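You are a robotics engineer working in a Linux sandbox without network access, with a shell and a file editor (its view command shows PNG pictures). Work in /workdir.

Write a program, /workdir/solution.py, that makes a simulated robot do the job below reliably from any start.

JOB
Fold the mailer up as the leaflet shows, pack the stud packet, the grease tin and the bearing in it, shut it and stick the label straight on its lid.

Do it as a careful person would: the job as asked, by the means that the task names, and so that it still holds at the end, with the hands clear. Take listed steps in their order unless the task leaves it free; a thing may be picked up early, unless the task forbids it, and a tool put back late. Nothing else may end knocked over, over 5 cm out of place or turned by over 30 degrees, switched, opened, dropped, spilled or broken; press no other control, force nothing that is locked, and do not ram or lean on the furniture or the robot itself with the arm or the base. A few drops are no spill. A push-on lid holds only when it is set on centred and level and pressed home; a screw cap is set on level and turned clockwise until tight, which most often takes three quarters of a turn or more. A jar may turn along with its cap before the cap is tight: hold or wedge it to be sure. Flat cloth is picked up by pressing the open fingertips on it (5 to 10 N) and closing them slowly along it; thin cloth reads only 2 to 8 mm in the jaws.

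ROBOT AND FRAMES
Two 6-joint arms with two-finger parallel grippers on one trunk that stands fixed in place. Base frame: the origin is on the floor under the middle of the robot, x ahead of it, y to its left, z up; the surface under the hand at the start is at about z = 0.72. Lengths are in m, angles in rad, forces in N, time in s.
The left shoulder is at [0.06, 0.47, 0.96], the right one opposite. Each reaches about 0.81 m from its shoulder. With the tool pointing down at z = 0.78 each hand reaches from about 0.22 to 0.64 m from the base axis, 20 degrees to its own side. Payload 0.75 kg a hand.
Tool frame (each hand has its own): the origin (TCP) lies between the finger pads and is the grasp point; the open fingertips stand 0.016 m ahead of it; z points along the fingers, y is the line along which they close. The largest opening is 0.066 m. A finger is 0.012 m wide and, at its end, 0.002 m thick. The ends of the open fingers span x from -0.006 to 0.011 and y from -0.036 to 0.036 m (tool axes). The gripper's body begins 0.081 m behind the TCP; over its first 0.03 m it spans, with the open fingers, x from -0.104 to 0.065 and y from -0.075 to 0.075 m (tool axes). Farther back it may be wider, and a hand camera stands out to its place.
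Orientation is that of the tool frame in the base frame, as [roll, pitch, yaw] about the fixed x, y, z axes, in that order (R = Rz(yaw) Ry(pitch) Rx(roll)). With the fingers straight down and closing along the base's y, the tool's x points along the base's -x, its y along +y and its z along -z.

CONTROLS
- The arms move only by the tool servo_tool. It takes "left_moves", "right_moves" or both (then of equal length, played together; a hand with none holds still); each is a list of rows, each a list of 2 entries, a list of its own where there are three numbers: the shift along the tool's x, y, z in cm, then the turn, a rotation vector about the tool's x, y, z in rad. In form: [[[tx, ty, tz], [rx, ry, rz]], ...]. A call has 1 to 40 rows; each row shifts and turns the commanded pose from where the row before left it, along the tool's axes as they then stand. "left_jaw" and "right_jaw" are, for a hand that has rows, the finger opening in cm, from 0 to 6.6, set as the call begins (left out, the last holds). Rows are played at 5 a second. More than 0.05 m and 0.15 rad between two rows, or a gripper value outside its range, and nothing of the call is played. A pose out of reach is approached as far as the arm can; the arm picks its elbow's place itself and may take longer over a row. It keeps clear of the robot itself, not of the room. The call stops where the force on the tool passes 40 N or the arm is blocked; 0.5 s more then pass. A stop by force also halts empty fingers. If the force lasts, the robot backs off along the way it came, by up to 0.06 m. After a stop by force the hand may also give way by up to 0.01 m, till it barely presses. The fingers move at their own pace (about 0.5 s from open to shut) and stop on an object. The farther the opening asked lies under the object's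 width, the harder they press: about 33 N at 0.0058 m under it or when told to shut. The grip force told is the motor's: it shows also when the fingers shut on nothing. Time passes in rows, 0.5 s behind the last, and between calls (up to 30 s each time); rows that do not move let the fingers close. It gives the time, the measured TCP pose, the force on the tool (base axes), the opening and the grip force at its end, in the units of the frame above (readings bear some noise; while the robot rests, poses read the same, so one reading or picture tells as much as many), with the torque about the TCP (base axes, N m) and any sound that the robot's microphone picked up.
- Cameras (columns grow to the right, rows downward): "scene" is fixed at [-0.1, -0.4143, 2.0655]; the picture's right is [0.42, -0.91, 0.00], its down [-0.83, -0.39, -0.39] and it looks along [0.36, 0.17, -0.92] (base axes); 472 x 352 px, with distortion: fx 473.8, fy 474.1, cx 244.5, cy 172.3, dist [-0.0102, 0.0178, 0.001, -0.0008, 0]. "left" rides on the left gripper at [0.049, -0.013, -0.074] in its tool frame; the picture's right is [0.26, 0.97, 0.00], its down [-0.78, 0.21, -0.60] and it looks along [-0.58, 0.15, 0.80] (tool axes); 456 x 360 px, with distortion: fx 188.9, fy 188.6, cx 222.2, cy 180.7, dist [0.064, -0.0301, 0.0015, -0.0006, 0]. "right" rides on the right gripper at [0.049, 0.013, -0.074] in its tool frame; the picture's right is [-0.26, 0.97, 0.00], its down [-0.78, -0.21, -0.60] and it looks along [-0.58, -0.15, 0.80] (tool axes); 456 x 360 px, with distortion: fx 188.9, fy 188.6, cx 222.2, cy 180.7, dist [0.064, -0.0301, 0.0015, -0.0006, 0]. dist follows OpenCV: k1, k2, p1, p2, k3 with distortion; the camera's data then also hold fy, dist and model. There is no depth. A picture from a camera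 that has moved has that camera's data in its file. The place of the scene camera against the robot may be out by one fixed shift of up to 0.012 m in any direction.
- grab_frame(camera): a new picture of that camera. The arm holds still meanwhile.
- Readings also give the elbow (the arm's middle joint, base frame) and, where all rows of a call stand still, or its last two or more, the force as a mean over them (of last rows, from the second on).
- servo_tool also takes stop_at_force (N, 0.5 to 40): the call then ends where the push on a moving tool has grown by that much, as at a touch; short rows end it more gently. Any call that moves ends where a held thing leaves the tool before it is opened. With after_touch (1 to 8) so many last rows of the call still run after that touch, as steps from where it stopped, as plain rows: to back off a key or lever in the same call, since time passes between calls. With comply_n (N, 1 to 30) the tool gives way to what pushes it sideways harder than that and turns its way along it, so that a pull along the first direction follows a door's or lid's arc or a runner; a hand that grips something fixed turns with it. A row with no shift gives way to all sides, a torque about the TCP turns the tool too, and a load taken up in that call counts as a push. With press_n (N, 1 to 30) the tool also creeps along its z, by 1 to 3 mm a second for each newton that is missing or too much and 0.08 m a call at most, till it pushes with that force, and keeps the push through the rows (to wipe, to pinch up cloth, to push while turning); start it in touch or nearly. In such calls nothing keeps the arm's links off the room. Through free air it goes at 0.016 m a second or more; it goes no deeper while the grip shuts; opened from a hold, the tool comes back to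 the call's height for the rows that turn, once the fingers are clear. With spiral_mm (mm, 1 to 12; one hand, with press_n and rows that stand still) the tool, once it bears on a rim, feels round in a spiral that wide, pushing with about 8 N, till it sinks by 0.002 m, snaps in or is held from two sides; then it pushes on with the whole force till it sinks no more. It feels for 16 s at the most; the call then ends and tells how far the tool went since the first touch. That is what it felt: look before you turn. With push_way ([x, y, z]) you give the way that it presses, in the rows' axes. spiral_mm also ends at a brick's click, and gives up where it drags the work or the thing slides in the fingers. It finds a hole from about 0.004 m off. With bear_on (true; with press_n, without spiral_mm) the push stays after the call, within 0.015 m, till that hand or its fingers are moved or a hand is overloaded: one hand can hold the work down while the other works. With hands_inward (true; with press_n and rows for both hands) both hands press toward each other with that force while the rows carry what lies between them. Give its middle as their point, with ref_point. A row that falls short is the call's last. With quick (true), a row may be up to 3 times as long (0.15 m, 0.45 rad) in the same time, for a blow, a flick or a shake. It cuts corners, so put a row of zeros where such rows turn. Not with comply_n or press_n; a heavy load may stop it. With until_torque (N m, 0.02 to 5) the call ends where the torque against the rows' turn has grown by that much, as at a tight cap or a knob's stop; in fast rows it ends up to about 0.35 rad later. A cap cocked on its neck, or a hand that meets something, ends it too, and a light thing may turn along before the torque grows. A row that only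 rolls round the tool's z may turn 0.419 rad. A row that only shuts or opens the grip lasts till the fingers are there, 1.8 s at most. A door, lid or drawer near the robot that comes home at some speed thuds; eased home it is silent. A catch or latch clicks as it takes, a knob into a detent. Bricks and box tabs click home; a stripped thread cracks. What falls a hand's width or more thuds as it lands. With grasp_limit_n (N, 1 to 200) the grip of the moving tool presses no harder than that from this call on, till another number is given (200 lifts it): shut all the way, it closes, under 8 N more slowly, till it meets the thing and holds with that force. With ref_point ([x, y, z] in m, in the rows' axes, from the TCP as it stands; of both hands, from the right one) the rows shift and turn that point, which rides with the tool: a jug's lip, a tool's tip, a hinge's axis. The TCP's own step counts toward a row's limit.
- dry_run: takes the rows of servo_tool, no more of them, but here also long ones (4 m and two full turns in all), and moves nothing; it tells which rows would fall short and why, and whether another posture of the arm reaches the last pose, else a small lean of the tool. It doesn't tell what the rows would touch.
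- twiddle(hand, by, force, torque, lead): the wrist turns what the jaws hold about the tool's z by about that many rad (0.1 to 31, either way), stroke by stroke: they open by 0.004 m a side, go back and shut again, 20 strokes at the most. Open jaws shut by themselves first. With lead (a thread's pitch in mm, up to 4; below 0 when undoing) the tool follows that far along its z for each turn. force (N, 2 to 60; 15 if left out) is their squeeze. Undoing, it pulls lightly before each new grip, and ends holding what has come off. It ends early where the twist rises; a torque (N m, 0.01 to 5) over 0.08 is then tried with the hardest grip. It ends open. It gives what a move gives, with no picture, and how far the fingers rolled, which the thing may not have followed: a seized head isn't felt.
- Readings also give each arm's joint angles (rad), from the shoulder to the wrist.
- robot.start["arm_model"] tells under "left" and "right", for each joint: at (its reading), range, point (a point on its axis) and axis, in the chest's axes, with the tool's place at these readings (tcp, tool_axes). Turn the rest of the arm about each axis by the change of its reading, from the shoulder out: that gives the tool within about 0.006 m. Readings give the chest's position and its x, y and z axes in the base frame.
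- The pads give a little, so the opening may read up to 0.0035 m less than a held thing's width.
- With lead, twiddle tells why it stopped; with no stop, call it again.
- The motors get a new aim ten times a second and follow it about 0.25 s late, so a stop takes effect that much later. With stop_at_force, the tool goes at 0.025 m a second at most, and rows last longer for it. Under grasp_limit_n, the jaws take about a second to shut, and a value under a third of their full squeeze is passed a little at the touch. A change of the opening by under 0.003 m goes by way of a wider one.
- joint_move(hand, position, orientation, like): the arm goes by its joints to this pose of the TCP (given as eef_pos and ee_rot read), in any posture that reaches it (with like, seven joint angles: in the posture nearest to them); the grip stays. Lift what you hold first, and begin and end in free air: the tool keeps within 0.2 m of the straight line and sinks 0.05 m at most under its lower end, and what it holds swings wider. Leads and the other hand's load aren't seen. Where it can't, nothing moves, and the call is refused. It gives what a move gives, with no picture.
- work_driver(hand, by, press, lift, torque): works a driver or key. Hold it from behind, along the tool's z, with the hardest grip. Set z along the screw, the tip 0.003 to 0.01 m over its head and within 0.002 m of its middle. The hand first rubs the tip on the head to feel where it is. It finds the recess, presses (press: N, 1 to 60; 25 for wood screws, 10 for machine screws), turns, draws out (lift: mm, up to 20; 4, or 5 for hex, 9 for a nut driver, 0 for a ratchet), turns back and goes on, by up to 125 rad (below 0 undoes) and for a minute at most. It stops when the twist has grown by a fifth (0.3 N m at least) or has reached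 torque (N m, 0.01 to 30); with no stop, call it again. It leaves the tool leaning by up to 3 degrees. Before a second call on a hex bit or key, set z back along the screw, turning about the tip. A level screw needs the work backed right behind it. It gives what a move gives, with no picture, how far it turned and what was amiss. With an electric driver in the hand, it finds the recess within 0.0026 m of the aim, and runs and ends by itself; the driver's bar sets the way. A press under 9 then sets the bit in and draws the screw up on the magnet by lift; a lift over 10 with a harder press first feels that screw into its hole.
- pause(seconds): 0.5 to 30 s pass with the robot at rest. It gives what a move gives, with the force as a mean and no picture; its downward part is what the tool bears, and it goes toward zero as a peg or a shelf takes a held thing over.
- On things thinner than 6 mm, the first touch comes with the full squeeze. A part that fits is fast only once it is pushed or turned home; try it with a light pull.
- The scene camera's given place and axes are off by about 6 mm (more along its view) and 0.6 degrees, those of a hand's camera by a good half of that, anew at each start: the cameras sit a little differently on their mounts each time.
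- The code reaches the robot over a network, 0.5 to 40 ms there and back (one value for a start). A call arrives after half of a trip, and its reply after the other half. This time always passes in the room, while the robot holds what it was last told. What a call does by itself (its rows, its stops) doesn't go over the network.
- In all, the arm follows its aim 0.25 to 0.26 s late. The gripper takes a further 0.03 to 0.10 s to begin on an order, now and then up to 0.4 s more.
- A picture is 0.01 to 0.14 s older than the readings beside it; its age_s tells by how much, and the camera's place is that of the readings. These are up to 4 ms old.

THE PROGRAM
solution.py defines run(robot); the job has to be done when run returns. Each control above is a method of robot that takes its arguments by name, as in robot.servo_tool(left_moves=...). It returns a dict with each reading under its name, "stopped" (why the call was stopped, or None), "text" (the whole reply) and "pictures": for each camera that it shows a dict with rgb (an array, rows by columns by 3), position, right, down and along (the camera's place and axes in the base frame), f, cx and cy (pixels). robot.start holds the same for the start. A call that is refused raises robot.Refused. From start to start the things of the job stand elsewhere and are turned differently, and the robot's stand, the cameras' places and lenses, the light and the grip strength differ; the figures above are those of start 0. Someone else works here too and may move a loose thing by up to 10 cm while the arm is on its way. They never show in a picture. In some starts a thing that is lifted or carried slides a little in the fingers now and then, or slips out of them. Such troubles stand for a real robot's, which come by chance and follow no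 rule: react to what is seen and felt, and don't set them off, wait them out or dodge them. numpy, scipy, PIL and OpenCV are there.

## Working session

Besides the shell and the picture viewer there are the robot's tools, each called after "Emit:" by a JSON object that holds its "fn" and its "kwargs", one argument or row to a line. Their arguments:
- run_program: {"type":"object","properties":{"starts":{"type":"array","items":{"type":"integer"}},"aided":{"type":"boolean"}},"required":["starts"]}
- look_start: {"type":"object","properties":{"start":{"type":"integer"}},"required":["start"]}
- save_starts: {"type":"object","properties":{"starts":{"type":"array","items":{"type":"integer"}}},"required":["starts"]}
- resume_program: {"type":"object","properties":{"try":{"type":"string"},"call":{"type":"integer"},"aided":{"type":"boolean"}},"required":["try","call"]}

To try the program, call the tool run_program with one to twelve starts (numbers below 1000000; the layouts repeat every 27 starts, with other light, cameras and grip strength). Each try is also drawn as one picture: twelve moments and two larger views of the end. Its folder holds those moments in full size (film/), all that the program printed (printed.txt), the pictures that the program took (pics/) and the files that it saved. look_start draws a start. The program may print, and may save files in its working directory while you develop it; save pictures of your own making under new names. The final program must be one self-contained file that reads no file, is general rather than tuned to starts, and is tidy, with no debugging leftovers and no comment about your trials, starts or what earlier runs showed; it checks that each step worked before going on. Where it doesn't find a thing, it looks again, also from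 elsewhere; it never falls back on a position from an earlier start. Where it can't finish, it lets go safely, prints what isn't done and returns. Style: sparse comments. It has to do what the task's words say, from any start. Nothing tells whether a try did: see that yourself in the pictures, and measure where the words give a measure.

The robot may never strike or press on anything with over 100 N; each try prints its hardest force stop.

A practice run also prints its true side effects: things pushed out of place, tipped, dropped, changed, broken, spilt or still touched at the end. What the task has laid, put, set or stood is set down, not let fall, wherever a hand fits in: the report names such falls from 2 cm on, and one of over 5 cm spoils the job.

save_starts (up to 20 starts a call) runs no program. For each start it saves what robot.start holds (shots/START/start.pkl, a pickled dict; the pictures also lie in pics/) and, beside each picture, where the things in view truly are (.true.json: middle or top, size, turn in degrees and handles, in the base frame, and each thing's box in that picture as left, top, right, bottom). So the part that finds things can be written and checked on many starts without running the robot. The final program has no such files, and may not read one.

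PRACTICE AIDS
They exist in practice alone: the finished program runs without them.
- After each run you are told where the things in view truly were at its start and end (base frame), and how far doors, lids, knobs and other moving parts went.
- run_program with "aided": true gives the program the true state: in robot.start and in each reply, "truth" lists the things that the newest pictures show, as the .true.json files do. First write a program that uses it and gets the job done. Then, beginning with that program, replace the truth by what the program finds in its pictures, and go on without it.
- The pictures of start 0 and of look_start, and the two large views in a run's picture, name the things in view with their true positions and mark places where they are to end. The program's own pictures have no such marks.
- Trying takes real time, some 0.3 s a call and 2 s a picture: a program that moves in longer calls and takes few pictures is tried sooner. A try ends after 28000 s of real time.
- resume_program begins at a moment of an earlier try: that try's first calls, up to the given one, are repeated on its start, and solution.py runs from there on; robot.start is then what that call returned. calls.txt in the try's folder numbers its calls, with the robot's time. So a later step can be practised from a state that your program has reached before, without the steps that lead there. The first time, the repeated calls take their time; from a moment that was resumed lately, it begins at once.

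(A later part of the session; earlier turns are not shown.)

```bash
cd /workdir && cat seq.py
```

```text
from dev0 import *
U,V,Z=np.eye(3)
def mir(P):
    return full(P)*(-1,1,1,-1,1,-1,-1,1,1)+full((0,0,0,0,0,180)) if np.isscalar(P[0]) else [mir(p) for p in P]
def low(pose,opening):
    pose=np.array(pose,float); y=pose_frame(pose)[:3,1]; y=y*np.sign(y[2]); pose[:3]+=y*opening/2; return pose
def up(p,dz): return shifted(p,0,0,dz)
def dn(p,F,Fu=0,Fv=0): return pushing(p,Fu,Fv,-F)
def drag(g,a,at,to):
    g.quiet=True; g.one(a,[up(at,70),up(at,9)],jaw=66); g.one(a,[at,dn(at,8)],4)
    g.box=np.array(to,float); g.one(a,dn(at,8),10); g.quiet=False; g.one(a,[at,up(at,70)],15); g.sync()
def hold(g,a,at,press=12,jaw=0):
    g.quiet=True; g.one(a,[up(at,70),up(at,9)],jaw=jaw); g.quiet=False; g.one(a,[at,dn(at,press/2),dn(at,press)],4)
def farc(h,az,angles,rs,O,M):
    out=[]
    for a in angles:
        r=np.interp(a,*rs); F=np.interp(a,*M)/r; t=np.radians(a)
        out.append(pushing(arc(h,az,r,[a],O(a))[0],*(-heading(az)*F*np.sin(t)),F*np.cos(t)))
    return out
def prep(g):
    L,R=g.arms
    g.anchor(L,(300,250,200,0,0,0)); g.anchor(R,(300,-300,200,0,0,0)); g.quiet=True
    for n,to in (('bearing',(565,290)),('grease tin',(520,335))):
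        p=np.array(g.T[n]['centre'][:2])*1000
        g.move({L:[(*p,60,0,0,0),(*p,5,0,0,0)]},20,{L:66}); g.move({},jaws={L:0})
        g.move({L:[(*p,50,0,0,0),(*to,50,0,0,90),(*to,6,0,0,90)]},20); g.move({},jaws={L:66}); g.move({L:[(*to,60,0,0,90)]})
    g.move({L:(380,330,150,0,0,0)}); g.pic('scene')
    drag(g,R,(80,0,3,0,0,180),(408,78,-90))
def pinches(g):
    L,R=g.arms
    g.pinch(L,(-30,-111.5),-90,0,gap=2.5,grip=11,press=20,tilt=15,top=35); g.sync()
    g.pinch(L,(-128,168),180,90,grip=8,press=15,tilt=-25,top=32); g.sync()
def G(w,t): return swung(swung(np.array([110,176,1.5,-90,0,-90]),np.array([77,0,1.5]),-V,w),np.array([0,51.5,1.5]),U,t)
BP=[]
for t in np.arange(0,176,5):
    p=G(40-70*t/170,t); p[5]=BP[-1][5]+wrap(p[5]-BP[-1][5]) if BP else p[5]; BP.append(p)
FAR=(185,0,4,-20,0,0)
HF=(30,42,4,-40,0,90)
def front(g,w=0):
    L,R=g.arms; H=HF; O=lambda a:(15,np.interp(a,(0,60),(3,20)),0); u=-20
    g.go([(u,-118,50,*O(0)),(u,-118,10,*O(0))],jl=w); g.go((u,-117,3,*O(0)),pace=4)
    def pin(a,N,M,dz=0):
        t=np.radians(a); return low(pushing(arc((u,-51.5),-90,62,[a],O(a),dz)[0],0,N*np.cos(t)+M*np.sin(t),M*np.cos(t)-N*np.sin(t)),w)
    both=lambda P,pace=8:g.go(P,[dn(H,22,0,-p[7]*.7) for p in P],pace=pace)
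    both([pin(14,10,0,-12),pin(30,10,7,-12),pin(45,6,7,-12),pin(60,3,7,-12)]); g.fine=0
    A=lambda a,M=((10,39),(380,380)):[low(p,w) for p in farc((u,-51.5),-90,a,((35,45,75,165),(60,47,45,45)),O,M)]
    both(A((75,90,105,120,135))); front_end(g)
def front_end(g):
    O=lambda a:(15,20,0); u=-20; g.call('pause',seconds=10)
    g.go(farc((u,-51.5),-90,(125,110,90,60),((0,1),(45,45)),O,((75,135),(0,380)))+[(u,-80,110,*O(90))],dn(HF,15),pace=15)
H1=(65,8,4,-45,0,90)
def back1(g):
    L,R=g.arms; P=BP; pass
    hold(g,R,H1,15); g.sync(); g.quiet=True
    g.go(mir([(134,150,100,-50,0,90),(134,150,100,-50,0,-90),low((134,176,10,-50,0,-90),24)]),jl=24)
    g.go(mir([low((134,176,3.5,-50,0,-90),24),low((120,176,3.5,-50,0,-90),24),P[0]]),pace=5); g.quiet=False
    g.go(jl=0,grasp_limit_n=12); g.pic('scene')
    g.go(mir(P[1:20])); g.go(mir(P[18:7:-1]))
def back2(g):
    L,R=g.arms; P=BP
    g.go(R=[(70,8,15,-45,0,90),(150,8,60,-45,0,90)],pace=15); hold(g,R,FAR,22,66); g.sync(); g.pic('scene')
    g.go(mir(P[9:25])); g.go(mir(P[25:30])); g.call('pause',seconds=10)
    g.go(mir(P[28:14:-1])); g.go(jl=40,grasp_limit_n=200); g.go(mir(shifted(P[15],50))); g.pic('scene'); g.call('pause',seconds=.5)
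def tow(g,a,to,u=-30,ang=83):
    p=arc((u,-51.5),-90,44,[ang],(0,0,0))[0]; p[3]=-15*a.side; p[5]=0 if a is g.left else 180
    g.quiet=True; g.one(a,[up(p,60),p],15,jaw=30); g.one(a,jaw=0,grasp_limit_n=200); g.box=np.array(to,float); g.one(a,up(p,1),12); g.one(a,jaw=30); g.quiet=False; g.one(a,up(p,70)); g.sync()
HB=(-45,0,4,40,0,0)
def sides(g,s): return (g.right,g.left,lambda p:p) if s>0 else (g.left,g.right,mir)
def ear(g,s,e,wall,top=160):
    a,b,M=sides(g,s); t=np.radians(wall); w=np.array([0,e*np.cos(t),np.sin(t)]); inw=np.array([0,-e*np.sin(t),np.cos(t)])
    def P(x,r=36,off=6,F=0):
        c,sn=np.cos(np.radians(x)),np.sin(np.radians(x)); d=U*c+inw*sn; n=inw*c-U*sn
        p=np.array([85,e*51.5,1.5])+w*22+d*r-n*off; yaw=-e*np.interp(x,(60,160),(0,18))
        return np.r_[p,-58*heading(yaw),90+yaw,n*F]
    g.quiet=True; g.one(a,M([up(P(0,70,18),10),P(0,36,16)]),20,jaw=0); g.quiet=False
    g.one(a,M([P(0)]+[P(x,F=3) for x in np.linspace(15,90,6)]),8)
    g.one(a,M([P(x,F=3) for x in np.linspace(105,top,5)]),8); g.call('pause',seconds=2)
    g.one(a,M([P(top-20,F=2),P(top-45,F=1),P(90,off=10),P(70,off=20),up(P(70,off=60),10)]),15)
def side(g,s):
    a,b,M=sides(g,s); v=-22
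    g.pinch(a,(215*s,v),90-90*s,M(full((0,0,0,0,0,270)))[5],gap=3.5,grip=9,press=15,top=35,tilt=0)
def side2(g,s):
    a,b,M=sides(g,s); v=-15
    def far(u,z,lean,Fu=0,Fz=0,w=66):
        p=np.array([u,v,z,-lean,np.interp(u,(120,200),(13,0)),270,Fu,0,Fz],float); y=pose_frame(p)[:3,1]; p[:3]+=y*np.sign(y[0])*w/2; return p
    def A(x,r,dz,F,N=5):
        c,sn=heading(x); return far(88.2+r*c,1.5+r*sn+dz,np.interp(x,(6,30),(0,8)),-F*sn-N*c,F*c-N*sn)
    g.quiet=True; g.one(a,M([far(224,40,0),far(224,10,0)]),jaw=66); g.one(a,M(far(222,3,0)),4); g.quiet=False
    g.one(a,M([A(6,128,-11,0),A(12,128,-11,2),A(20,126,-11,2),A(35,124,-11,2),A(50,124,-11,2,3),A(65,124,-11,2,1),A(80,123,-11,2,0),far(84,112,8,-3,0),far(66,108,8,-3,-1)]),8)
    for p in ([far(84,80,8,-3,-1),far(77,76,8,-9,-8),far(72,68,4,-5,-14)],far(70,58,0,3,-12),far(70,45,0,8,-5),far(72,28,0,7,-2)): g.one(a,M(p),5)
    g.one(a,M((88,v,28,0,13,270)),8,jaw=32); g.one(a,M((82,v,28,0,13,270)),8,jaw=0)
    g.one(a,M((82,v,28,-10,13,270))); g.one(a,M((85,v,28,5,13,270,0,0,-5)))
def onears(g):
    O=(55,0,0); g.go([(-150,0,100,55,0,90),(-150,0,100,*O),(-70,3,75,*O)],jl=66); g.go([(-70,3,60,*O),(-70,3,60,*O,0,0,-14)],pace=5)
    for w,z in ((52,56),(38,52),(26,48)): g.go((-70,0,z,*O,0,0,-18),jl=w)
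FW=(-30,-53,38,35,0,0)
def gripfront(g,s):
    a,b,M=sides(g,s); g.quiet=True
    g.one(b,M([shifted(FW,-50,0,70),FW]),15,jaw=30); g.one(b,jaw=0); g.quiet=False; g.one(b,M(dn(FW,12)))
def offfront(g,s):
    a,b,M=sides(g,s); g.quiet=True; g.one(b,M(FW)); g.one(b,jaw=22); g.quiet=False; g.one(b,M([shifted(FW,-35,0,40),shifted(FW,-130,0,70)]))
def tuck(g,bw=86.5):
    c,sn=heading(bw); h=np.array([0,51.5+161.2*c,1.5+161.2*sn]); p=full((40,h[1]+36*c,h[2]+36,-85,0,0)); P=[p]
    for t in range(10,141,10):
        q=swung(p,h,U,t); q[5]=P[-1][5]+wrap(q[5]-P[-1][5]); P.append(q)
    g.go(R=[shifted(p,100),p],pace=15,jr=40); g.go(jr=0)
    g.go(R=P[1:]); g.go(R=P[13:7:-1]); g.go(jr=24); g.go(R=shifted(P[8],100),pace=15)
    def T(x,F): c,sn=heading(x); return np.r_[45,h[1]-38*sn+33+2*c,h[2]+38*c+8*sn,-30,0,180,0,-F*c,-F*sn]
    g.go(R=[(140,50,220,-30,0,90),(45,50,220,-30,0,180),T(75,0)],jr=66); g.go(R=[T(x,7) for x in (90,105,120,135)],pace=8)
    g.go(R=(45,h[1]-4,h[2]-28,-30,0,180),jr=0); g.go(jr=66); g.go(R=[(45,50,220,-30,0,180),(170,50,220,-30,0,180),(170,110,170,-30,0,90)])
def both(g,P,pace=30,jaw=None,**k): g.go(mir(P) if P is not None else None,P,pace,jaw,jaw,**k)
def wings1(g,bw=86.5):
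    v=51.5+118*np.cos(np.radians(bw)); W=lambda w,d=33,z=102:full((*(np.array([77,v])+d*heading(-w)),z,*(-np.interp(w,(50,80),(26,38))*heading(-w)),180-w))
    both(g,[W(0,75,150),W(0)],15,jaw=40); both(g,None,jaw=0)
    both(g,[W(w) for w in range(10,51,10)]); both(g,[W(w) for w in range(60,91,10)]); g.call('pause',seconds=3)
    both(g,[W(w) for w in (80,70,60,50)]); both(g,None,jaw=24); both(g,[W(50,75,140),W(0,90,140)],15)
def wings2(g,bw=86.5):
    v=51.5+118*np.cos(np.radians(bw))
    def P(x,F=0,du=0):
        r=np.interp(x,(45,90),(30,36)); c,sn=heading(x); return np.r_[77+r*c+2+du,v+33-r*sn,116,-62,0,180,-F,0,0]
    both(g,[P(50,du=45),P(50,du=10)],20,jaw=66)
    both(g,[P(50),P(60,F=5),P(75,F=5),P(90,F=5)],6); both(g,[P(x,F=6) for x in (105,120,135)],6)
    both(g,(50,v-3,116,-62,0,180),jaw=0); both(g,P(110),jaw=66); both(g,P(90,du=70),15)
def shut(g,bw=86.5):
    h=np.array([0,51.5+61*np.cos(np.radians(bw)),62.4])
    def S(l,s=82,off=4,F=0,N=0): c,sn=heading(l); return np.r_[h+(5,-s*sn+off*c,s*c+off*sn),-45,-15,90,0,-F*c+N*sn,-F*sn-N*c]
    g.go(R=[(150,30,200,-45,-15,90),S(-3,125,-22),S(-3,105,-22)],jr=0); g.go(R=[S(-3,97,-22,0,5),S(0,97,-22,0,10)],pace=5)
    g.go(R=[S(l,97,-22,1.5,10) for l in (10,20,30)],pace=8); g.go(R=[S(l,97,-22,2,8) for l in (40,48)],pace=8)
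    g.go(R=[S(35,99,-22,0,3),S(20,104,-22),S(20,125,-15),S(10,120,10),S(12)],pace=15); g.pic('scene')
    for ls in ((20,30,40),(50,58),(64,),(70,),(80,),(90,)): g.go(R=[S(l,F=np.interp(l,(20,35),(0,4)),N=np.interp(l,(20,35,70),(0,4,0))) for l in ls],pace=8)
    g.go(R=S(90,F=12)); g.go(R=[S(90),S(90,off=15)],pace=4); g.go(R=S(90,off=90))
LH=np.array([0,55.2,62.4])
def lidp(l,p):
    """p relative to the lid hinge with the lid upright; lid tilted forward by l"""
    p=shifted(p,*LH); q=p
    for x in np.linspace(0,l,4)[1:]:
        n=swung(p,LH,U,x); n[5]=q[5]+wrap(n[5]-q[5]); q=n
    q[6:]=turn(U*np.radians(l))@p[6:]; return q
def A(g,n): return g.T['mailer '+n]['now']
def lam(g): return A(g,'lid')+A(g,'back wall')-90
def tuckb(g,back=-58,dwell=1):
    h=LH+(0,0,100.3); p=full((40,h[1],h[2]+36,-85,0,0)); last=[0]
    def P(t,l,du=0):
        q=frame_pose(swing(LH,U,l)@swing(h,U,t)@pose_frame(p),last[0]); last[0]=q[5]; return shifted(q,du)
    g.go(R=[P(0,-3.5,100),P(0,-3.5)],pace=15,jr=40); g.go(jr=0)
    g.go(R=[P(125*k,-3.5+(back+3.5)*k) for k in np.linspace(0,1,11)[1:]],pace=15); g.call('pause',seconds=3)
    g.go(R=[P(125-55*k,back*(1-.5*k)) for k in np.linspace(0,1,6)[1:]],pace=15); g.go(jr=24); g.go(R=P(70,back/2,100),pace=15)
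    l=back/2
    def T(x,F): c,sn=heading(x); return lidp(l,np.r_[30,-38*sn+33+2*c,100.3+38*c+8*sn,-58,0,180,0,-F*c,-F*sn])
    g.go(R=[(140,100,220,-58,0,90),lidp(l,(45,-5,145,-58,0,180)),T(70,0)],jr=66); g.go(R=[T(x,7) for x in (90,105,120,135)],pace=8)
    g.go(R=lidp(l,(30,-4,72,-58,0,180)),jr=0); g.call('pause',seconds=dwell); g.go(jr=66); g.go(R=[lidp(l,(45,-10,145,-58,0,180)),(170,100,200,-58,0,180),(170,110,170,-58,0,90)])
def wingb(g,s,top=150,l=None):
    a,b,M=sides(g,s); l=lam(g) if l is None else l
    def P(x,r=36,off=6,F=0):
        c,sn=heading(x); d=np.array([c,-sn,0]); n=np.array([-sn,-c,0]); yaw=-np.interp(x,(60,160),(0,18))
        return np.r_[(77,57+F/4.5*np.interp(x,(0,30,60,90,120,150),(-10,-18,-16,-10,-1,6)),100)+d*r-n*off,-62*heading(yaw),90+yaw,n*F]
    g.quiet=True; g.one(a,M([up(P(0,80,38),10),P(0,34,34)]),20,jaw=0); g.quiet=False
    for xs in ((0,15,30,45,60),(75,90,105,120,135,top)): g.one(a,M([P(x,F=4.5*(x>0)) for x in xs]),8)
    g.call('pause',seconds=3)
    g.one(a,M([P(top-20,F=3),P(top-45,F=1),P(90,off=10),P(70,off=20),up(P(70,off=60),10)]),15)
def shutb(g):
    def S(l,s=80,off=5,F=0): q=lidp(l,(0,off,s,0,0,0,0,-F,0)); q[3:6]=50,np.interp(l,(-30,60),(-25,0)),90; return q
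    l=lam(g); g.go([shifted(S(l,off=30),-130),S(l,off=20)],pace=20,jl=0)
    for ls in ((l,-10,0),(10,20),(30,40),(50,)): g.go([S(x,F=4*(x>l)) for x in ls],pace=8)
    g.quiet=True; g.go(R=mir(FW)); g.go(jr=24); g.quiet=False; g.go(R=mir([shifted(FW,-25,0,35),shifted(FW,-130,-20,60)])); g.pic('right')
    for ls in ((58,),(64,),(70,),(80,),(90,)): g.go([S(x,F=4) for x in ls],pace=8)
    g.go(S(90,F=12)); g.go([S(90),S(90,off=15)],pace=4); g.go(shifted(S(90,off=90),-100))

def spanning(a,b,beta,near,force=(0,0,0)):
    y=(a-b)/np.linalg.norm(a-b); m=np.cross(U,y); c,sn=heading(beta); z=-(c*m+sn*U)
    p=frame_pose(frame((a+b)/2+5*sn*m,np.c_[np.cross(-y,z),-y,z]),near); p[6:]=force; return p
def roof(l,tf,N=0,F=0,out=0,r=33,s=45.5,du=0,vh=53):
    h=np.array([8+du,vh,62.4]); c,sn=heading(l); es=np.array([0,-sn,c]); en=np.array([0,-c,-sn]); ct,st=heading(tf)
    a=h+s*es-1.5*en; b=h+(100.3+r*ct+1.5*st)*es+(r*st-1.5*ct)*en
    return shifted(spanning(a,b,np.interp(l,(0,40),(62,50)),180,F*en-N*es),*(out*(es-en))),np.linalg.norm(a-b)
def shutc(g,s=-1):
    a,b,M=sides(g,s); go=lambda R=None,jr=None,pace=30:g.one(a,M(R),pace,jr)
    P=lambda *a,**k:roof(*a,**k)[0]
    go(R=[P(-5,62,out=18,du=130,s=59),P(-5,62,out=18,s=59)],jr=66); go(R=[P(-4,62,vh=56,s=59),P(-2,75,5,0,s=52),P(0,90,7,0)],pace=4)
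    go(R=P(5,115,9,1.5),jr=roof(0,115)[1],pace=4); g.pic(b.name)
    for ls in ((15,25),(35,45),(55,),(62,),(68,)): go(R=[P(l,115,np.interp(l,(10,60),(10,3)),np.interp(l,(10,60),(2,5))) for l in ls],pace=6)
    def E(l,F):
        c,sn=heading(l); a=np.array([8,53-45.5*sn+1.5*c,62.4+45.5*c+1.5*sn]); return spanning(a,a+66*np.r_[0,-heading(-10)],50,180,(0,0,-F))
    go(R=E(70,10),jr=66,pace=3); g.pic(b.name)
    for l,F in ((80,12),(90,15),(90,25)): go(R=E(l,F),pace=3)
    go(R=[E(90,0),up(E(90,0),20)],pace=3); go(R=shifted(E(90,0),130,0,80))

def wingc(g,s):
    a,b,M=sides(g,s); P=lambda u,v,Fu=0,Fv=0:np.r_[u,v+33,110,-62,0,180,Fu,Fv,0]
    g.quiet=True; g.one(a,M([up(P(175,60),20),P(160,92),P(108,92)]),20,jaw=66); g.quiet=False
    for ps in ([P(108,62),P(107,42,-1,-4),P(103,27,-3,-4)],[P(94,20,-5,-3),P(79,20,-6,0)],[P(60,28,-5,2),P(46,33,-3,2)]): g.one(a,M(ps),8)
    g.one(a,M((42,54,110,-62,0,180)),jaw=0)
def offwing(g,s):
    a,b,M=sides(g,s); g.one(a,M((50,36,110,-62,0,180)),8,jaw=66); g.one(a,M((180,36,120,-62,0,180)),15)
def tuckc(g,top=125):
    h=np.array([0,61.3,162.4]); p=full((40,h[1]+2,h[2]+36,-85,0,0)); P=[p]
    for t in np.linspace(0,top,13)[1:]:
        q=swung(p,h,U,t); q[5]=P[-1][5]+wrap(q[5]-P[-1][5]); P.append(q)
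    g.go(R=[shifted(p,100),p],pace=15,jr=40); g.go(jr=0)
    g.go(R=P[1:]); g.go(R=P[11:6:-1]); g.go(jr=24); g.go(R=[shifted(P[7],130),(175,93,150,-62,0,180)],pace=15)
WP=lambda u,v,Fu=0,Fv=0:np.r_[u,v+33,110,-62,0,180,Fu,Fv,0]
def wings(g):
    P=WP; come=[up(P(175,60),20),P(160,92),P(108,92)]; sweep=[P(108,62),P(107,42,-1,-4),P(103,27,-3,-4),P(94,20,-5,-3),P(79,20,-6,0),P(60,28,-5,2),P(46,33,-3,2)]
    g.go(R=come,pace=20,jr=66); g.go(R=sweep,pace=8); g.go(R=P(40,18),jr=16); offfront(g,1); g.go(mir(come),pace=20,jl=66)
    g.go(R=P(42,23),jr=0); g.go(mir(sweep),pace=8); g.go(mir(P(42,23)),P(42,18),jl=0,jr=20)
    both(g,P(50,3),8,jaw=66); both(g,up(P(180,3),10),15)
def pack(g):
    L,R=g.arms; O=(0,8,-90)
    for n,w,at,to in (('grease tin',45,(22,-2),None),('bearing',42,(10,-23),(22,-19)),('stud packet',36,(-29,-2),None)):
        t=g.T[n]; p=np.array(t['centre'][:2])*1000; sp=wrap(t['yaw'],180) if w==36 else 45
        g.quiet=True; g.move({L:[(*p,90,0,0,sp),(*p,6,0,0,sp)]},20,{L:66}); g.quiet=False; g.move({},jaws={L:0}); g.move({L:[(*p,100,0,0,sp),(360,260,130,0,0,sp),(360,260,130,0,0,-180)]})
        v=-11 if w==36 else -20; way=[(-150,-60,120,0,20,-90),(at[0],-60,110,0,28,-90),(at[0],v-3,90,0,30,-90),(at[0],v,52,0,28,-90),(at[0],min(at[1],v+4),32,0,18,-90)]
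        g.go(way+[(*at,10,*O)]+([(*to,10,*O)] if to else []),pace=15)
        g.go(jl=w+6); at=to or at
        if w==45: g.go([(*at,28,*O),(22,-34,28,*O)],pace=10); g.go([(22,-34,10,*O),(22,7,10,0,14,-90),(22,-10,12,*O)],pace=8,jl=24)
        g.go([(at[0],min(at[1],-5),24,*O)]+way[::-1],pace=15); g.move({L:[(360,260,130,0,0,-180),(360,260,130,0,0,0)]}); g.pic('scene')
        print(n,[f(relative(g.tb,np.r_[np.array(g.T[k]['centre'])*1000-(0,0,720),0,0,g.T[k]['yaw']])[[0,1,2,5]]) for k in ('grease tin','bearing','stud packet')]); g.sync()
def lab(g): t=g.T['label']; print('   label',f(relative(g.box,np.r_[np.array(t['centre'])*1000-(0,0,720),0,0,t['yaw']])[[0,1,2,5]]),t['tilt'],t['foot_top_z'],t['size'])
def tol(g):
    def go(**k):
        try: g.go(**k)
        except Failed as e:
            if 'left the tool' not in str(e): raise
            g.go(**k)
        lab(g)
    return go
def label0(g):
    L,R=g.arms; g.sync(); drag(g,L,(0,0,63,0,0,90),(380,0,-90)); g.go([(-150,0,150,20,0,0),(-120,0,60,70,0,0)]); g.pic('left'); g.call('pause',seconds=.5)
def label(g,jaw=48,z=70):
    L,R=g.arms; B=g.tb; t=g.T['label']; p,sh=fit_label(g.pic('right'),np.r_[np.array(t['centre'][:2])*1000,75,t['yaw']]); print(p,sh); g.box=p[[0,1,3]]; P=full((0,-27,z+p[2]-75,0,0,90)); g.quiet=False; go=tol(g)
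    g.go(R=[up(P,20),P],pace=8,jr=60); g.fine=1; g.settle(R,.6); g.fine=0; go(jr=jaw,grasp_limit_n=12); g.pic('right')
    go(R=up(P,5),pace=1); g.pic('right'); go(R=up(P,12),pace=1); g.pic('right'); go(R=up(P,25),pace=2); go(R=shifted(P,0,5,50),pace=4); g.pic('right')
    g.move({R:(390,-200,150,0,0,0)},15); g.box=B; Q=full((20,-28,62,0,0,90)); go(R=up(Q,40),pace=15); g.pic('left'); g.pic('right'); g.call('pause',seconds=.5)
def label2(g,lean=50,u=16):
    L,R=g.arms; B=g.tb; t=g.T['label']; p,sh=fit_label(g.pic('right'),np.r_[np.array(t['centre'][:2])*1000,75,t['yaw']]); print(p,sh); g.box=p[[0,1,3]]; P=full((u,-28,p[2]+1,-lean,0,90)); g.quiet=False; go=tol(g)
    g.go(R=[shifted(P,25,0,40),shifted(P,22)],pace=12,jr=16); g.fine=1; g.settle(R,1); g.fine=0; g.pic('right'); go(R=P,pace=4); g.pic('right'); go(jr=0); g.pic('right')
    go(R=up(P,15),pace=2); go(R=shifted(P,0,8,40),pace=3);  g.pic('right'); go(R=shifted(P,0,10,80),pace=4); g.pic('right')
    g.move({R:(390,-200,170,0,lean,0)},15); g.box=B; Q=full((20+u,-29,62,-58,0,90)); go(R=up(Q,60),pace=15); g.pic('left'); g.pic('right'); g.pic('scene'); g.call('pause',seconds=.5); lab(g)
def label3(g):
    L,R=g.arms; g.sync(); go=tol(g); Q=full((34,-29,62,-70,0,90)); D=lambda u,v,z=0,F=0:full((u,v,62+z,35,0,90,0,0,-F))
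    go(L=[(-120,0,110,70,0,0),D(-40,0,40)],R=up(Q,24),pace=10,jl=0); g.settle(R,1); lab(g)
    go(R=up(Q,14),pace=2); go(R=up(Q,8),pace=2); g.pic('right')
    go(L=[D(2,0,12),D(2,0),D(2,0,0,5)],pace=4); g.pic('right')
    go(jr=8,R=up(Q,11)); g.pic('right'); go(R=shifted(Q,8,0,11),pace=2); go(R=shifted(Q,25,0,11),pace=2); g.pic('right')
    go(R=[shifted(Q,50,0,40),(70,0,90,-35,0,180)],jr=66); g.pic('right'); print(g.T['label'])
    go(R=[(70,0,62,-35,0,180),(70,0,62,-35,0,180,0,0,-12)],pace=4)
    go(L=[D(2,30,0,4)],pace=5); go(L=[D(2,-30,0,4)],pace=5); go(L=[D(20,-30,0,4),D(20,30,0,4)],pace=5); g.pic('right'); go(L=D(20,30,30)); g.pic('right'); print(g.T['label'])
```

```bash
cd /workdir && cat dev0.py
```

```text
import sys,pickle,re,os,glob; sys.path.insert(0,'/workdir/src')
from b_sight import *
np.set_printoptions(suppress=True,precision=1,linewidth=200)
def f(v,d=0): return '('+' '.join(f'{x:z.{d}f}' for x in v)+')'
KEEP=('command','aim','aim_q','way','trim')
class Dev(Hands):
    def __init__(s,robot,st):
        sys.stdout=open('out.txt','w',buffering=1); s.st=st
        if 'arm_model' not in robot.start: robot.start['arm_model']=pickle.load(open(f'/workdir/shots/{st}/start.pkl','rb'))['arm_model']
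        s0=pickle.load(open(f'/workdir/shots/{st}/start.pkl','rb')); robot.start['pictures']=s0['pictures']
        super().__init__(robot)
        for a in s.arms: a.mount=Arm(a.name,s0).mount
        s.n=0; s.quiet=False; s.fine=0; s.T={}; s.shown={}
        cal=pickle.load(open('/workdir/calx.pkl','rb'))
        for a in s.arms: a.errors=cal[st,a.name]; a.restart()
        if robot.start['time']>0.5:
            num=lambda k:np.array([float(x) for x in os.path.basename(k).split('_')[1:]]); me=num(s.key(robot.start))
            k=min(glob.glob(f'/workdir/states/{st}_*'),key=lambda k:(round(np.abs(num(k)-me).sum(),1),-os.path.getmtime(k)))
            A,s.box,s.tb,s.T,s.n=pickle.load(open(k,'rb')); print('resumed at',s.n,f(num(k)-me,1))
            for a,d in zip(s.arms,A): a.__dict__.update(d)
        else: s.box=np.zeros(3); s.ang(robot.start); s.box=s.tb
    def key(s,r): return f"/workdir/states/{s.st}_"+'_'.join(f"{x*1e3:.1f}" for x in [*r['left_eef_pos'],*r['right_eef_pos'],r['time']/1e3])
    def call(s,control,**k):
        r=super().call(control,**k); s.n+=1; an=s.ang(r,not s.quiet)
        extra={a:b for a,b in r.items() if not a.startswith(('left_','right_','chest','text','time','truth','pictures','stopped','left joints','right joints','stops so'))}
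        if not s.quiet or extra or r['stopped']:
            print(f"#{s.n}",*[f"{a.name[0].upper()}{f(relative(s.box,a.aim)[:3])} e{f((relative(s.box,a.pose())-relative(s.box,a.aim))[:5 if s.fine else 3],s.fine)} F{f(a.force@flat(*s.box)[:3,:3])}"+(f" o{a.opening:.0f}" if .5<a.opening<65 else '') for a in s.arms if a.name+'_moves' in k],an,r['stopped'] or '',extra or '')
        pickle.dump(([{k:getattr(a,k) for k in KEEP} for a in s.arms],s.box,s.tb,s.T,s.n),open(s.key(r),'wb'))
        return r
    def ang(s,r,show=True):
        T={t['name']:t for t in r.get('truth',[])}; m=T.get('mailer'); s.T.update(T); o=[]
        if m:
            s.tb=np.array([m['centre'][0]*1000,m['centre'][1]*1000,m['yaw']]); d=relative(s.box,np.r_[s.tb[:2],0,0,0,s.tb[2]])[[0,1,5]]
            if np.abs(d).max()>1.5 or m['tilt']: o.append('M'+f(d)+('t%d'%m['tilt'] if m['tilt'] else ''))
        else: o.append('M?')
        for n,t in sorted(T.items()):
            if show and 'now' in t and abs(t['now']-s.shown.get(n,0))>1.5: s.shown[n]=t['now']; o.append(''.join(w[0] for w in n.split()[1:])+f"={t['now']:.0f}")
        return ' '.join(o)
    def pic(s,c):
        r=s.robot.grab_frame(camera=c); s.n+=1; print('  pic',s.n,c,s.ang(r)); return Shot(r['pictures'][c],getattr(s,c,None))
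    def sync(s): s.box=s.tb
    def go(s,L=None,R=None,pace=30,jl=None,jr=None,**k):
        return s.move({a:[placed(s.box,p) for p in ([P] if np.isscalar(P[0]) else P)] for a,P in ((s.left,L),(s.right,R)) if P is not None},pace,{a:j for a,j in ((s.left,jl),(s.right,jr)) if j is not None},**k)
    def one(s,a,P=None,pace=30,jaw=None,**k):
        return s.go(P,None,pace,jaw,None,**k) if a is s.left else s.go(None,P,pace,None,jaw,**k)
    def pinch(s,a,edge,az,spin,tilt=0,top=30,gap=4,grip=8,press=15,leave=True):
        n=np.r_[heading(az),0]; ax=np.cross(n,(0,0,1)); piv=np.r_[edge,3]+n*(gap-66)
        p0=np.r_[piv+n*33,0,0,spin]; p0=swung(p0,piv,n,tilt); p0[2]+=5*abs(np.sin(np.radians(tilt)))
        P=lambda phi,dz,F=0:shifted(swung(p0,piv+n*gap/2,ax,phi),0,0,dz+max(0,-3-66*np.sin(np.radians(phi))),0,0,0,0,0,-F)
        def tips():
            T=pose_frame(relative(s.box,a.pose())); y=T[:3,1]*np.sign(T[:3,1]@n); return np.array([T[2,3]-33*y[2],T[2,3]+33*y[2]])
        q=s.quiet; s.quiet=True
        s.one(a,[P(0,60),P(0,7)],jaw=66)
        s.one(a,[P(2,0),P(2,0,10)],3); zi=tips()[0]
        s.one(a,[P(-7,0,10)],3); zo=tips()[1]; z0=np.array([zi,zo]); l=np.degrees((zo+.3-zi)/66); print('  touch',f(z0,1),round(l,1))
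        for i in range(3):
            s.one(a,P(l,0,press),3); h=tips()-z0; print('   ',round(l,1),f(h,1)); d=h[1]-h[0]
            if 0<d<1: break
            l+=np.degrees((.4-d)/66)
        s.quiet=False; s.fine=1; s.one(a,jaw=50,grasp_limit_n=grip); s.fine=0; assert a.opening>54
        s.one(a,[P(x,-1,press) for x in np.linspace(0,top,8)],3)
        s.quiet=True; s.one(a,P(top,0,3),jaw=66,grasp_limit_n=200); s.quiet=False; s.one(a,[P(top,30),P(0,60)],15); s.quiet=q
def arc(h,az,r,angles,O,dz=0):
    n=heading(az); O=np.array(O,float); O=np.linspace(O[0],O[-1],len(angles)) if O.ndim>1 else [O]*len(angles); r=np.linspace(np.ravel(r)[0],np.ravel(r)[-1],len(angles))
    return [np.r_[np.array(h[:2])+n*q*np.cos(np.radians(a)),1.5+q*np.sin(np.radians(a))+dz,o] for a,o,q in zip(angles,O,r)]
def guarded(fn):
    def run(robot):
        import traceback
        try: fn(robot)
        except Exception as e: print('EXC',repr(e),[(f.name,f.lineno) for f in traceback.extract_tb(e.__traceback__)])
    return run
```

```bash
cd /workdir && cat solution.py; cat lay.py; python3 lay.py; cat fake.py; cat mk.sh; ls runs | tail -20
```

```text
import sys; sys.path.insert(0,'/workdir')
from dev1 import *
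@guarded
def run(g):
    L,R=g.arms; g.begin(); g.save('cal'); S=[]
    for l,r in (((270,70),(270,-380)),((430,70),None),((430,250),None),((270,250),(270,-480))):
        g.move({L:(*l,200,0,0,0),**({R:(*r,260,0,0,0)} if r else {})}); S+=[('survey',x) for x in g.shoot(*((L,R) if r else (L,)))]
    S.append(('scene',Shot(g.robot.grab_frame(camera='scene')['pictures']['scene'])))
    for n in ('grease tin','bearing','stud packet'):
        p=g.true(n)[:2]; d=p-(60,470); az=bearing(d); lean=np.interp(np.linalg.norm(d),(520,720),(0,45)); p=p-25*heading(az)*(p[0]>300)
        g.move({L:[(*p,170,*(lean*heading(az)),az),(*p,100,*(lean*heading(az)),az)]}); S+=[(n,x) for x in g.shoot(L)]
    p=g.true('label'); g.move({R:placed(p,(0,-10,150,0,0,90))}); S+=[('label',x) for x in g.shoot(R)]
    for _,x in S: x.rgb=np.float16(x.rgb); x.card=None
    pickle.dump((S,g.robot.T),open('S.pkl','wb'))
import json,glob,numpy as np
def truth(s):
    T={}
    for f in glob.glob(f'/workdir/shots/{s}/pics/*.true.json'):
        d=json.load(open(f)); d=d if isinstance(d,list) else d['things']
        for t in d:
            if t['name']=='leaflet' and t['centre'][1]>0: continue
            T[t['name']]=t
    return T
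def xy(t): return np.array([t['centre'][0]*1000,t['centre'][1]*1000,t['yaw']])
if __name__=='__main__':
    for s in range(27):
        T=truth(s); print(s,*[n[:2]+('(%d %d %d)'%tuple(xy(T[n])) if n in T else '?') for n in ('mailer','label','leaflet','stud packet')],*[n[:2]+('(%d %d)'%tuple(xy(T[n])[:2]) if n in T else '?') for n in ('grease tin','bearing')], 'fe(%d %d %d)'%tuple(xy(T['label feeder'])) if 'label' not in T and 'label feeder' in T else '')
0 ma(301 -114 -81) la(340 -428 -114) le? st(330 173 -118) gr(597 24) be(418 61) 
1 ma(423 -119 144) la(251 -434 -124) le(553 -529 -87) st(329 122 27) gr(534 143) be(527 51) 
2 ma(304 -15 -96) la(411 -496 -84) le? st(252 296 -146) gr(475 259) be(420 137) 
3 ma(330 -152 -88) la(250 -481 -111) le(575 -486 -101) st(259 191 -110) gr(545 89) be(472 43) 
4 ma(336 -71 -78) la(331 -430 -107) le? st(468 229 14) gr(414 144) be(295 293) 
5 ma(392 -89 -123) la(344 -453 -81) le? st(583 -2 4) gr(401 130) be(351 267) 
6 ma(312 -102 -86) la(251 -509 -72) le? st(523 162 -160) gr(499 242) be(362 250) 
7 ma(261 -42 -78) la(351 -337 -102) le? st(451 242 135) gr(336 195) be(570 168) 
8 ma(261 -126 -96) la(352 -443 -72) le? st(537 92 -168) gr(477 227) be(232 260) 
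9 ma(283 -180 -84) la(357 -501 -96) le(569 -597 -88) st(425 23 -99) gr(339 132) be(504 61) 
10 ma(312 -95 -87) la(326 -479 -84) le? st(451 245 -46) gr(330 248) be(421 145) 
11 ma(298 -155 -79) la(310 -472 -117) le(564 -476 -80) st(469 91 -17) gr(242 89) be(426 190) 
12 ma(308 -155 -78) la(362 -467 -79) le(613 -481 -86) st(469 206 -116) gr(351 119) be(431 95) 
13 ma(292 -54 -95) la(421 -383 -94) le? st(295 303 55) gr(346 212) be(482 184) 
14 ma(318 -216 -79) la(236 -539 -98) le(535 -544 -89) st(334 94 142) gr(509 230) be(427 39) 
15 ma(261 -162 -85) la(295 -486 -88) le(566 -496 -92) st(302 108 -105) gr(415 85) be(312 191) 
16 ma(296 -129 -111) la(362 -501 -84) le? st(407 161 57) gr(496 121) be(561 8) 
17 ma(369 -200 -89) la(313 -519 -108) le? st(451 27 17) gr(234 60) be(361 221) 
18 ma(274 -110 -110) la(233 -448 -99) le? st(510 53 8) gr(420 308) be(242 115) 
19 ma(261 -99 -85) la(381 -372 -126) le? st(309 208 60) gr(416 288) be(429 97) 
20 ma(312 -93 -106) la(380 -383 -105) le? st(539 233 145) gr(222 139) be(398 243) 
21 ma(258 -75 -103) la(228 -466 -53) le? st(277 275 90) gr(480 131) be(392 319) 
22 ma(319 -90 -89) la(275 -468 -79) le? st(438 133 145) gr(585 159) be(259 166) 
23 ma(274 -126 -106) la(339 -402 -120) le? st(275 254 13) gr(466 143) be(380 150) 
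24 ma(319 -187 -89) la(221 -482 -93) le(520 -549 -88) st(252 126 -154) gr(348 83) be(570 77) 
25 ma(341 -88 -121) la(389 -446 -71) le? st(311 148 -71) gr(562 12) be(427 239) 
26 ma(263 -113 -96) la(287 -480 -115) le(573 -496 -102) st(523 64 -93) gr(322 217) be(452 58) 
"""dry run of solution.py on an ideal robot: checks reach and row limits. usage: fake.py start [statefile-run call]"""
import sys,pickle,os,glob,numpy as np; sys.path.insert(0,'/workdir'); sys.path.insert(0,'/workdir/src')
import dev0; from dev0 import *
st=int(sys.argv[1]); N=int(sys.argv[2]) if len(sys.argv)>2 else 0; out=sys.stdout
class R: start=pickle.load(open(f'/workdir/shots/{st}/start.pkl','rb'))
import json; R.start['truth']=sum([ (lambda d:d if isinstance(d,list) else d['things'])(json.load(open(x))) for x in glob.glob(f'/workdir/shots/{st}/pics/*.true.json')],[])
os.chdir('/tmp'); init=Dev.__init__
def ini(s,robot,st):
    init(s,robot,st); sys.stdout=out
    for x in sorted(glob.glob(f'/workdir/states/{st}_*'),key=os.path.getmtime)[::-1] if N else []:
        A,box,tb,T,n=pickle.load(open(x,'rb'))
        if n==N:
            s.box,s.tb,s.T,s.n=box,tb,T,n
            for a,d in zip(s.arms,A): a.__dict__.update(d); a.q=a.aim_q
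            break
def call(s,control,**k):
    s.n+=1
    for a in s.arms:
        for t,r in k.get(a.name+'_moves',[]):
            if np.linalg.norm(t)>5 or np.linalg.norm(r)>.15: print('row too long',s.n,t,r)
        if a.name+'_moves' in k:
            a.q=a.aim_q
            if os.environ.get('Q'): print(s.n,a.name,f(a.aim),f(np.degrees(a.q)))
    s.reply={'stopped':None,'text':''}; return s.reply
row=Arm.step_to
def row_to(a,p,q):
    if np.abs(q-a.aim_q).max()>.35: print('joint jump',a.name,f(a.aim),f(np.degrees(q)),f(np.degrees(q-a.aim_q)))
    return row(a,p,q)
Arm.step_to=row_to
def pic(s,c): s.n+=1
Dev.__init__,Dev.call,Dev.pic,Dev.sync=ini,call,pic,lambda s:None
import runpy; runpy.run_path('/workdir/solution.py')['run'](R); print('dry ok')
#!/bin/bash
# mk.sh call 'code'
printf "import sys; sys.path.insert(0,'/workdir')\nfrom seq import *\n@guarded\ndef run(robot):\n    g=Dev(robot,2); L,R=g.arms\n    $2\n" > /workdir/solution.py
python3 /workdir/fake.py 2 $1
048_start2
049_start2
050_start2
051_start2
052_start2
053_start2
054_start2
055_start2
056_start2
057_start2
058_start2
059_start2
060_start1
060_start14
060_start20
060_start24
060_start26
060_start5
060_start7
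060_start8
```

View /workdir/start0/pics/000_scene.png

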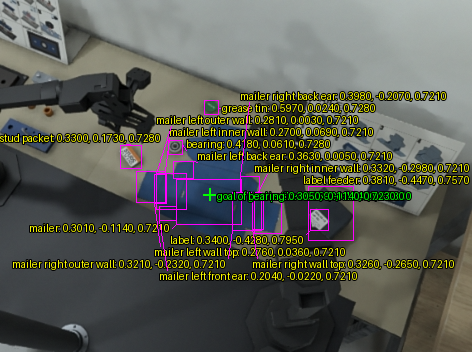

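```bash
cd /workdir && ls runs/032_start2 runs/059_start2; for r in 030 031 032; do echo == $r; cut -c1-170 runs/${r}_start2/out.txt | head -60; done; tail -5 runs/059_start2/printed.txt | cut -c1-400
```

```text
runs/032_start2:
calls.txt
film
film.png
out.txt
pics
printed.txt
solution.py

runs/059_start2:
calls.txt
film
film.png
out.txt
pics
printed.txt
solution.py
== 030
resumed at 35 (0.1 -0.1 -0.1 0.4 -0.1 -0.1 0.0)
  pic 36 scene M(0 3 -2) fw=138 lfe=-4 rfe=-4
#37 M(-1 3 -2) fw=140 lfe=-10 rfe=-10  
#38 L(-20 -80 110) e(0 1 -1) F(1 0 -4) R(30 42 4) e(1 1 -2) F(5 -4 18) M(-1 3 -2) fw=83 lfe=-1 rfe=-1  
  touch (4.5 2.0) -1.9
    -1.9 (0.0 -0.1)
    -1.5 (0.0 0.6)
#44 L(-101 168 4) e(2.5 -1.3 -0.9 -0.1 -0.2) F(-4 -5 18) o60   
EXC Failed("the left hand can't reach [559. 162.  20.  26.  30.  -7.   0.   0. -15.]") [('run', 66), ('run', 6), ('pinch', 58), ('one', 42), ('go', 40), ('move', 234), ('
== 031
resumed at 38 (0.2 0.1 -0.1 0.0 0.0 0.0 0.0)
EXC Refused('row 1 steps farther than a row can; nothing moved') [('run', 66), ('run', 6), ('go', 40), ('move', 243), ('call', 21), ('call', 211), ('call', 67), ('_answer
== 032
resumed at 38 (0.2 0.1 -0.1 0.0 0.0 0.0 0.0)
#39 R(200 0 150) e(0 2 1) F(-2 4 -3) M(2 0 0) fw=83  
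  pic 40 scene M(2 0 0)
#45 L(-30 -57 115) e(0 2 0) F(0 1 -2) o31   
  touch (4.0 1.6) -1.8
    -1.8 (-0.1 -0.1)
#50 L(-101 168 4) e(1.5 0.3 -0.6 -0.2 0.0) F(-4 -4 19) o58   
#51 L(-96 168 19) e(0 0 0) F(1 2 15) o54 llw=38  
#53 L(-101 168 65) e(-1 0 -1) F(4 5 -2) M(2 0 0) llw=14  
#55 R(65 8 4) e(1 1 -2) F(6 -2 19)   
#58 L(-102 176 23) e(1 2 1) F(0 -2 -2) o2 llw=39  
  pic 59 scene 
#60 L(-110 40 125) e(-1 6 4) F(1 2 8) o2 M(-2 -3 1) bw=81 llw=3  
#61 L(-107 138 92) e(-3 1 -2) F(-2 -3 0) o2 M(-2 -2 1) bw=36 llw=23 l=3  
#62 R(150 8 60) e(0 -1 -2) F(-3 2 -4) M(0 -3 1)  
#64 R(185 0 4) e(-1 -1 -2) F(5 -2 26) M(0 -3 0)  
  pic 65 scene 
#66 L(-110 -6 112) e(1 0 7) F(-2 0 6) o2 M(0 0 1)t1 llw=-8 row=-2  
#67 L(-108 -44 82) e(1 -3 5) F(-2 -1 4) o3 lbe=-2 llw=-15 rbe=-2 row=-0  
#68 lbe=-6 rbe=-6  
#69 L(-110 79 123) e(1 3 3) F(0 -2 1) o2 M(0 2 0) lbe=-1 llw=8 rbe=-1  
#70 L(-110 79 123) e(1 4 2) F(0 1 -3) o40 M(0 2 0) llw=2 l=1  
#71 L(-160 79 123) e(0 -1 -2) F(0 2 -4) o40 M(0 2 0)  
  pic 72 scene M(0 2 0)
#73 M(0 2 0)  
```

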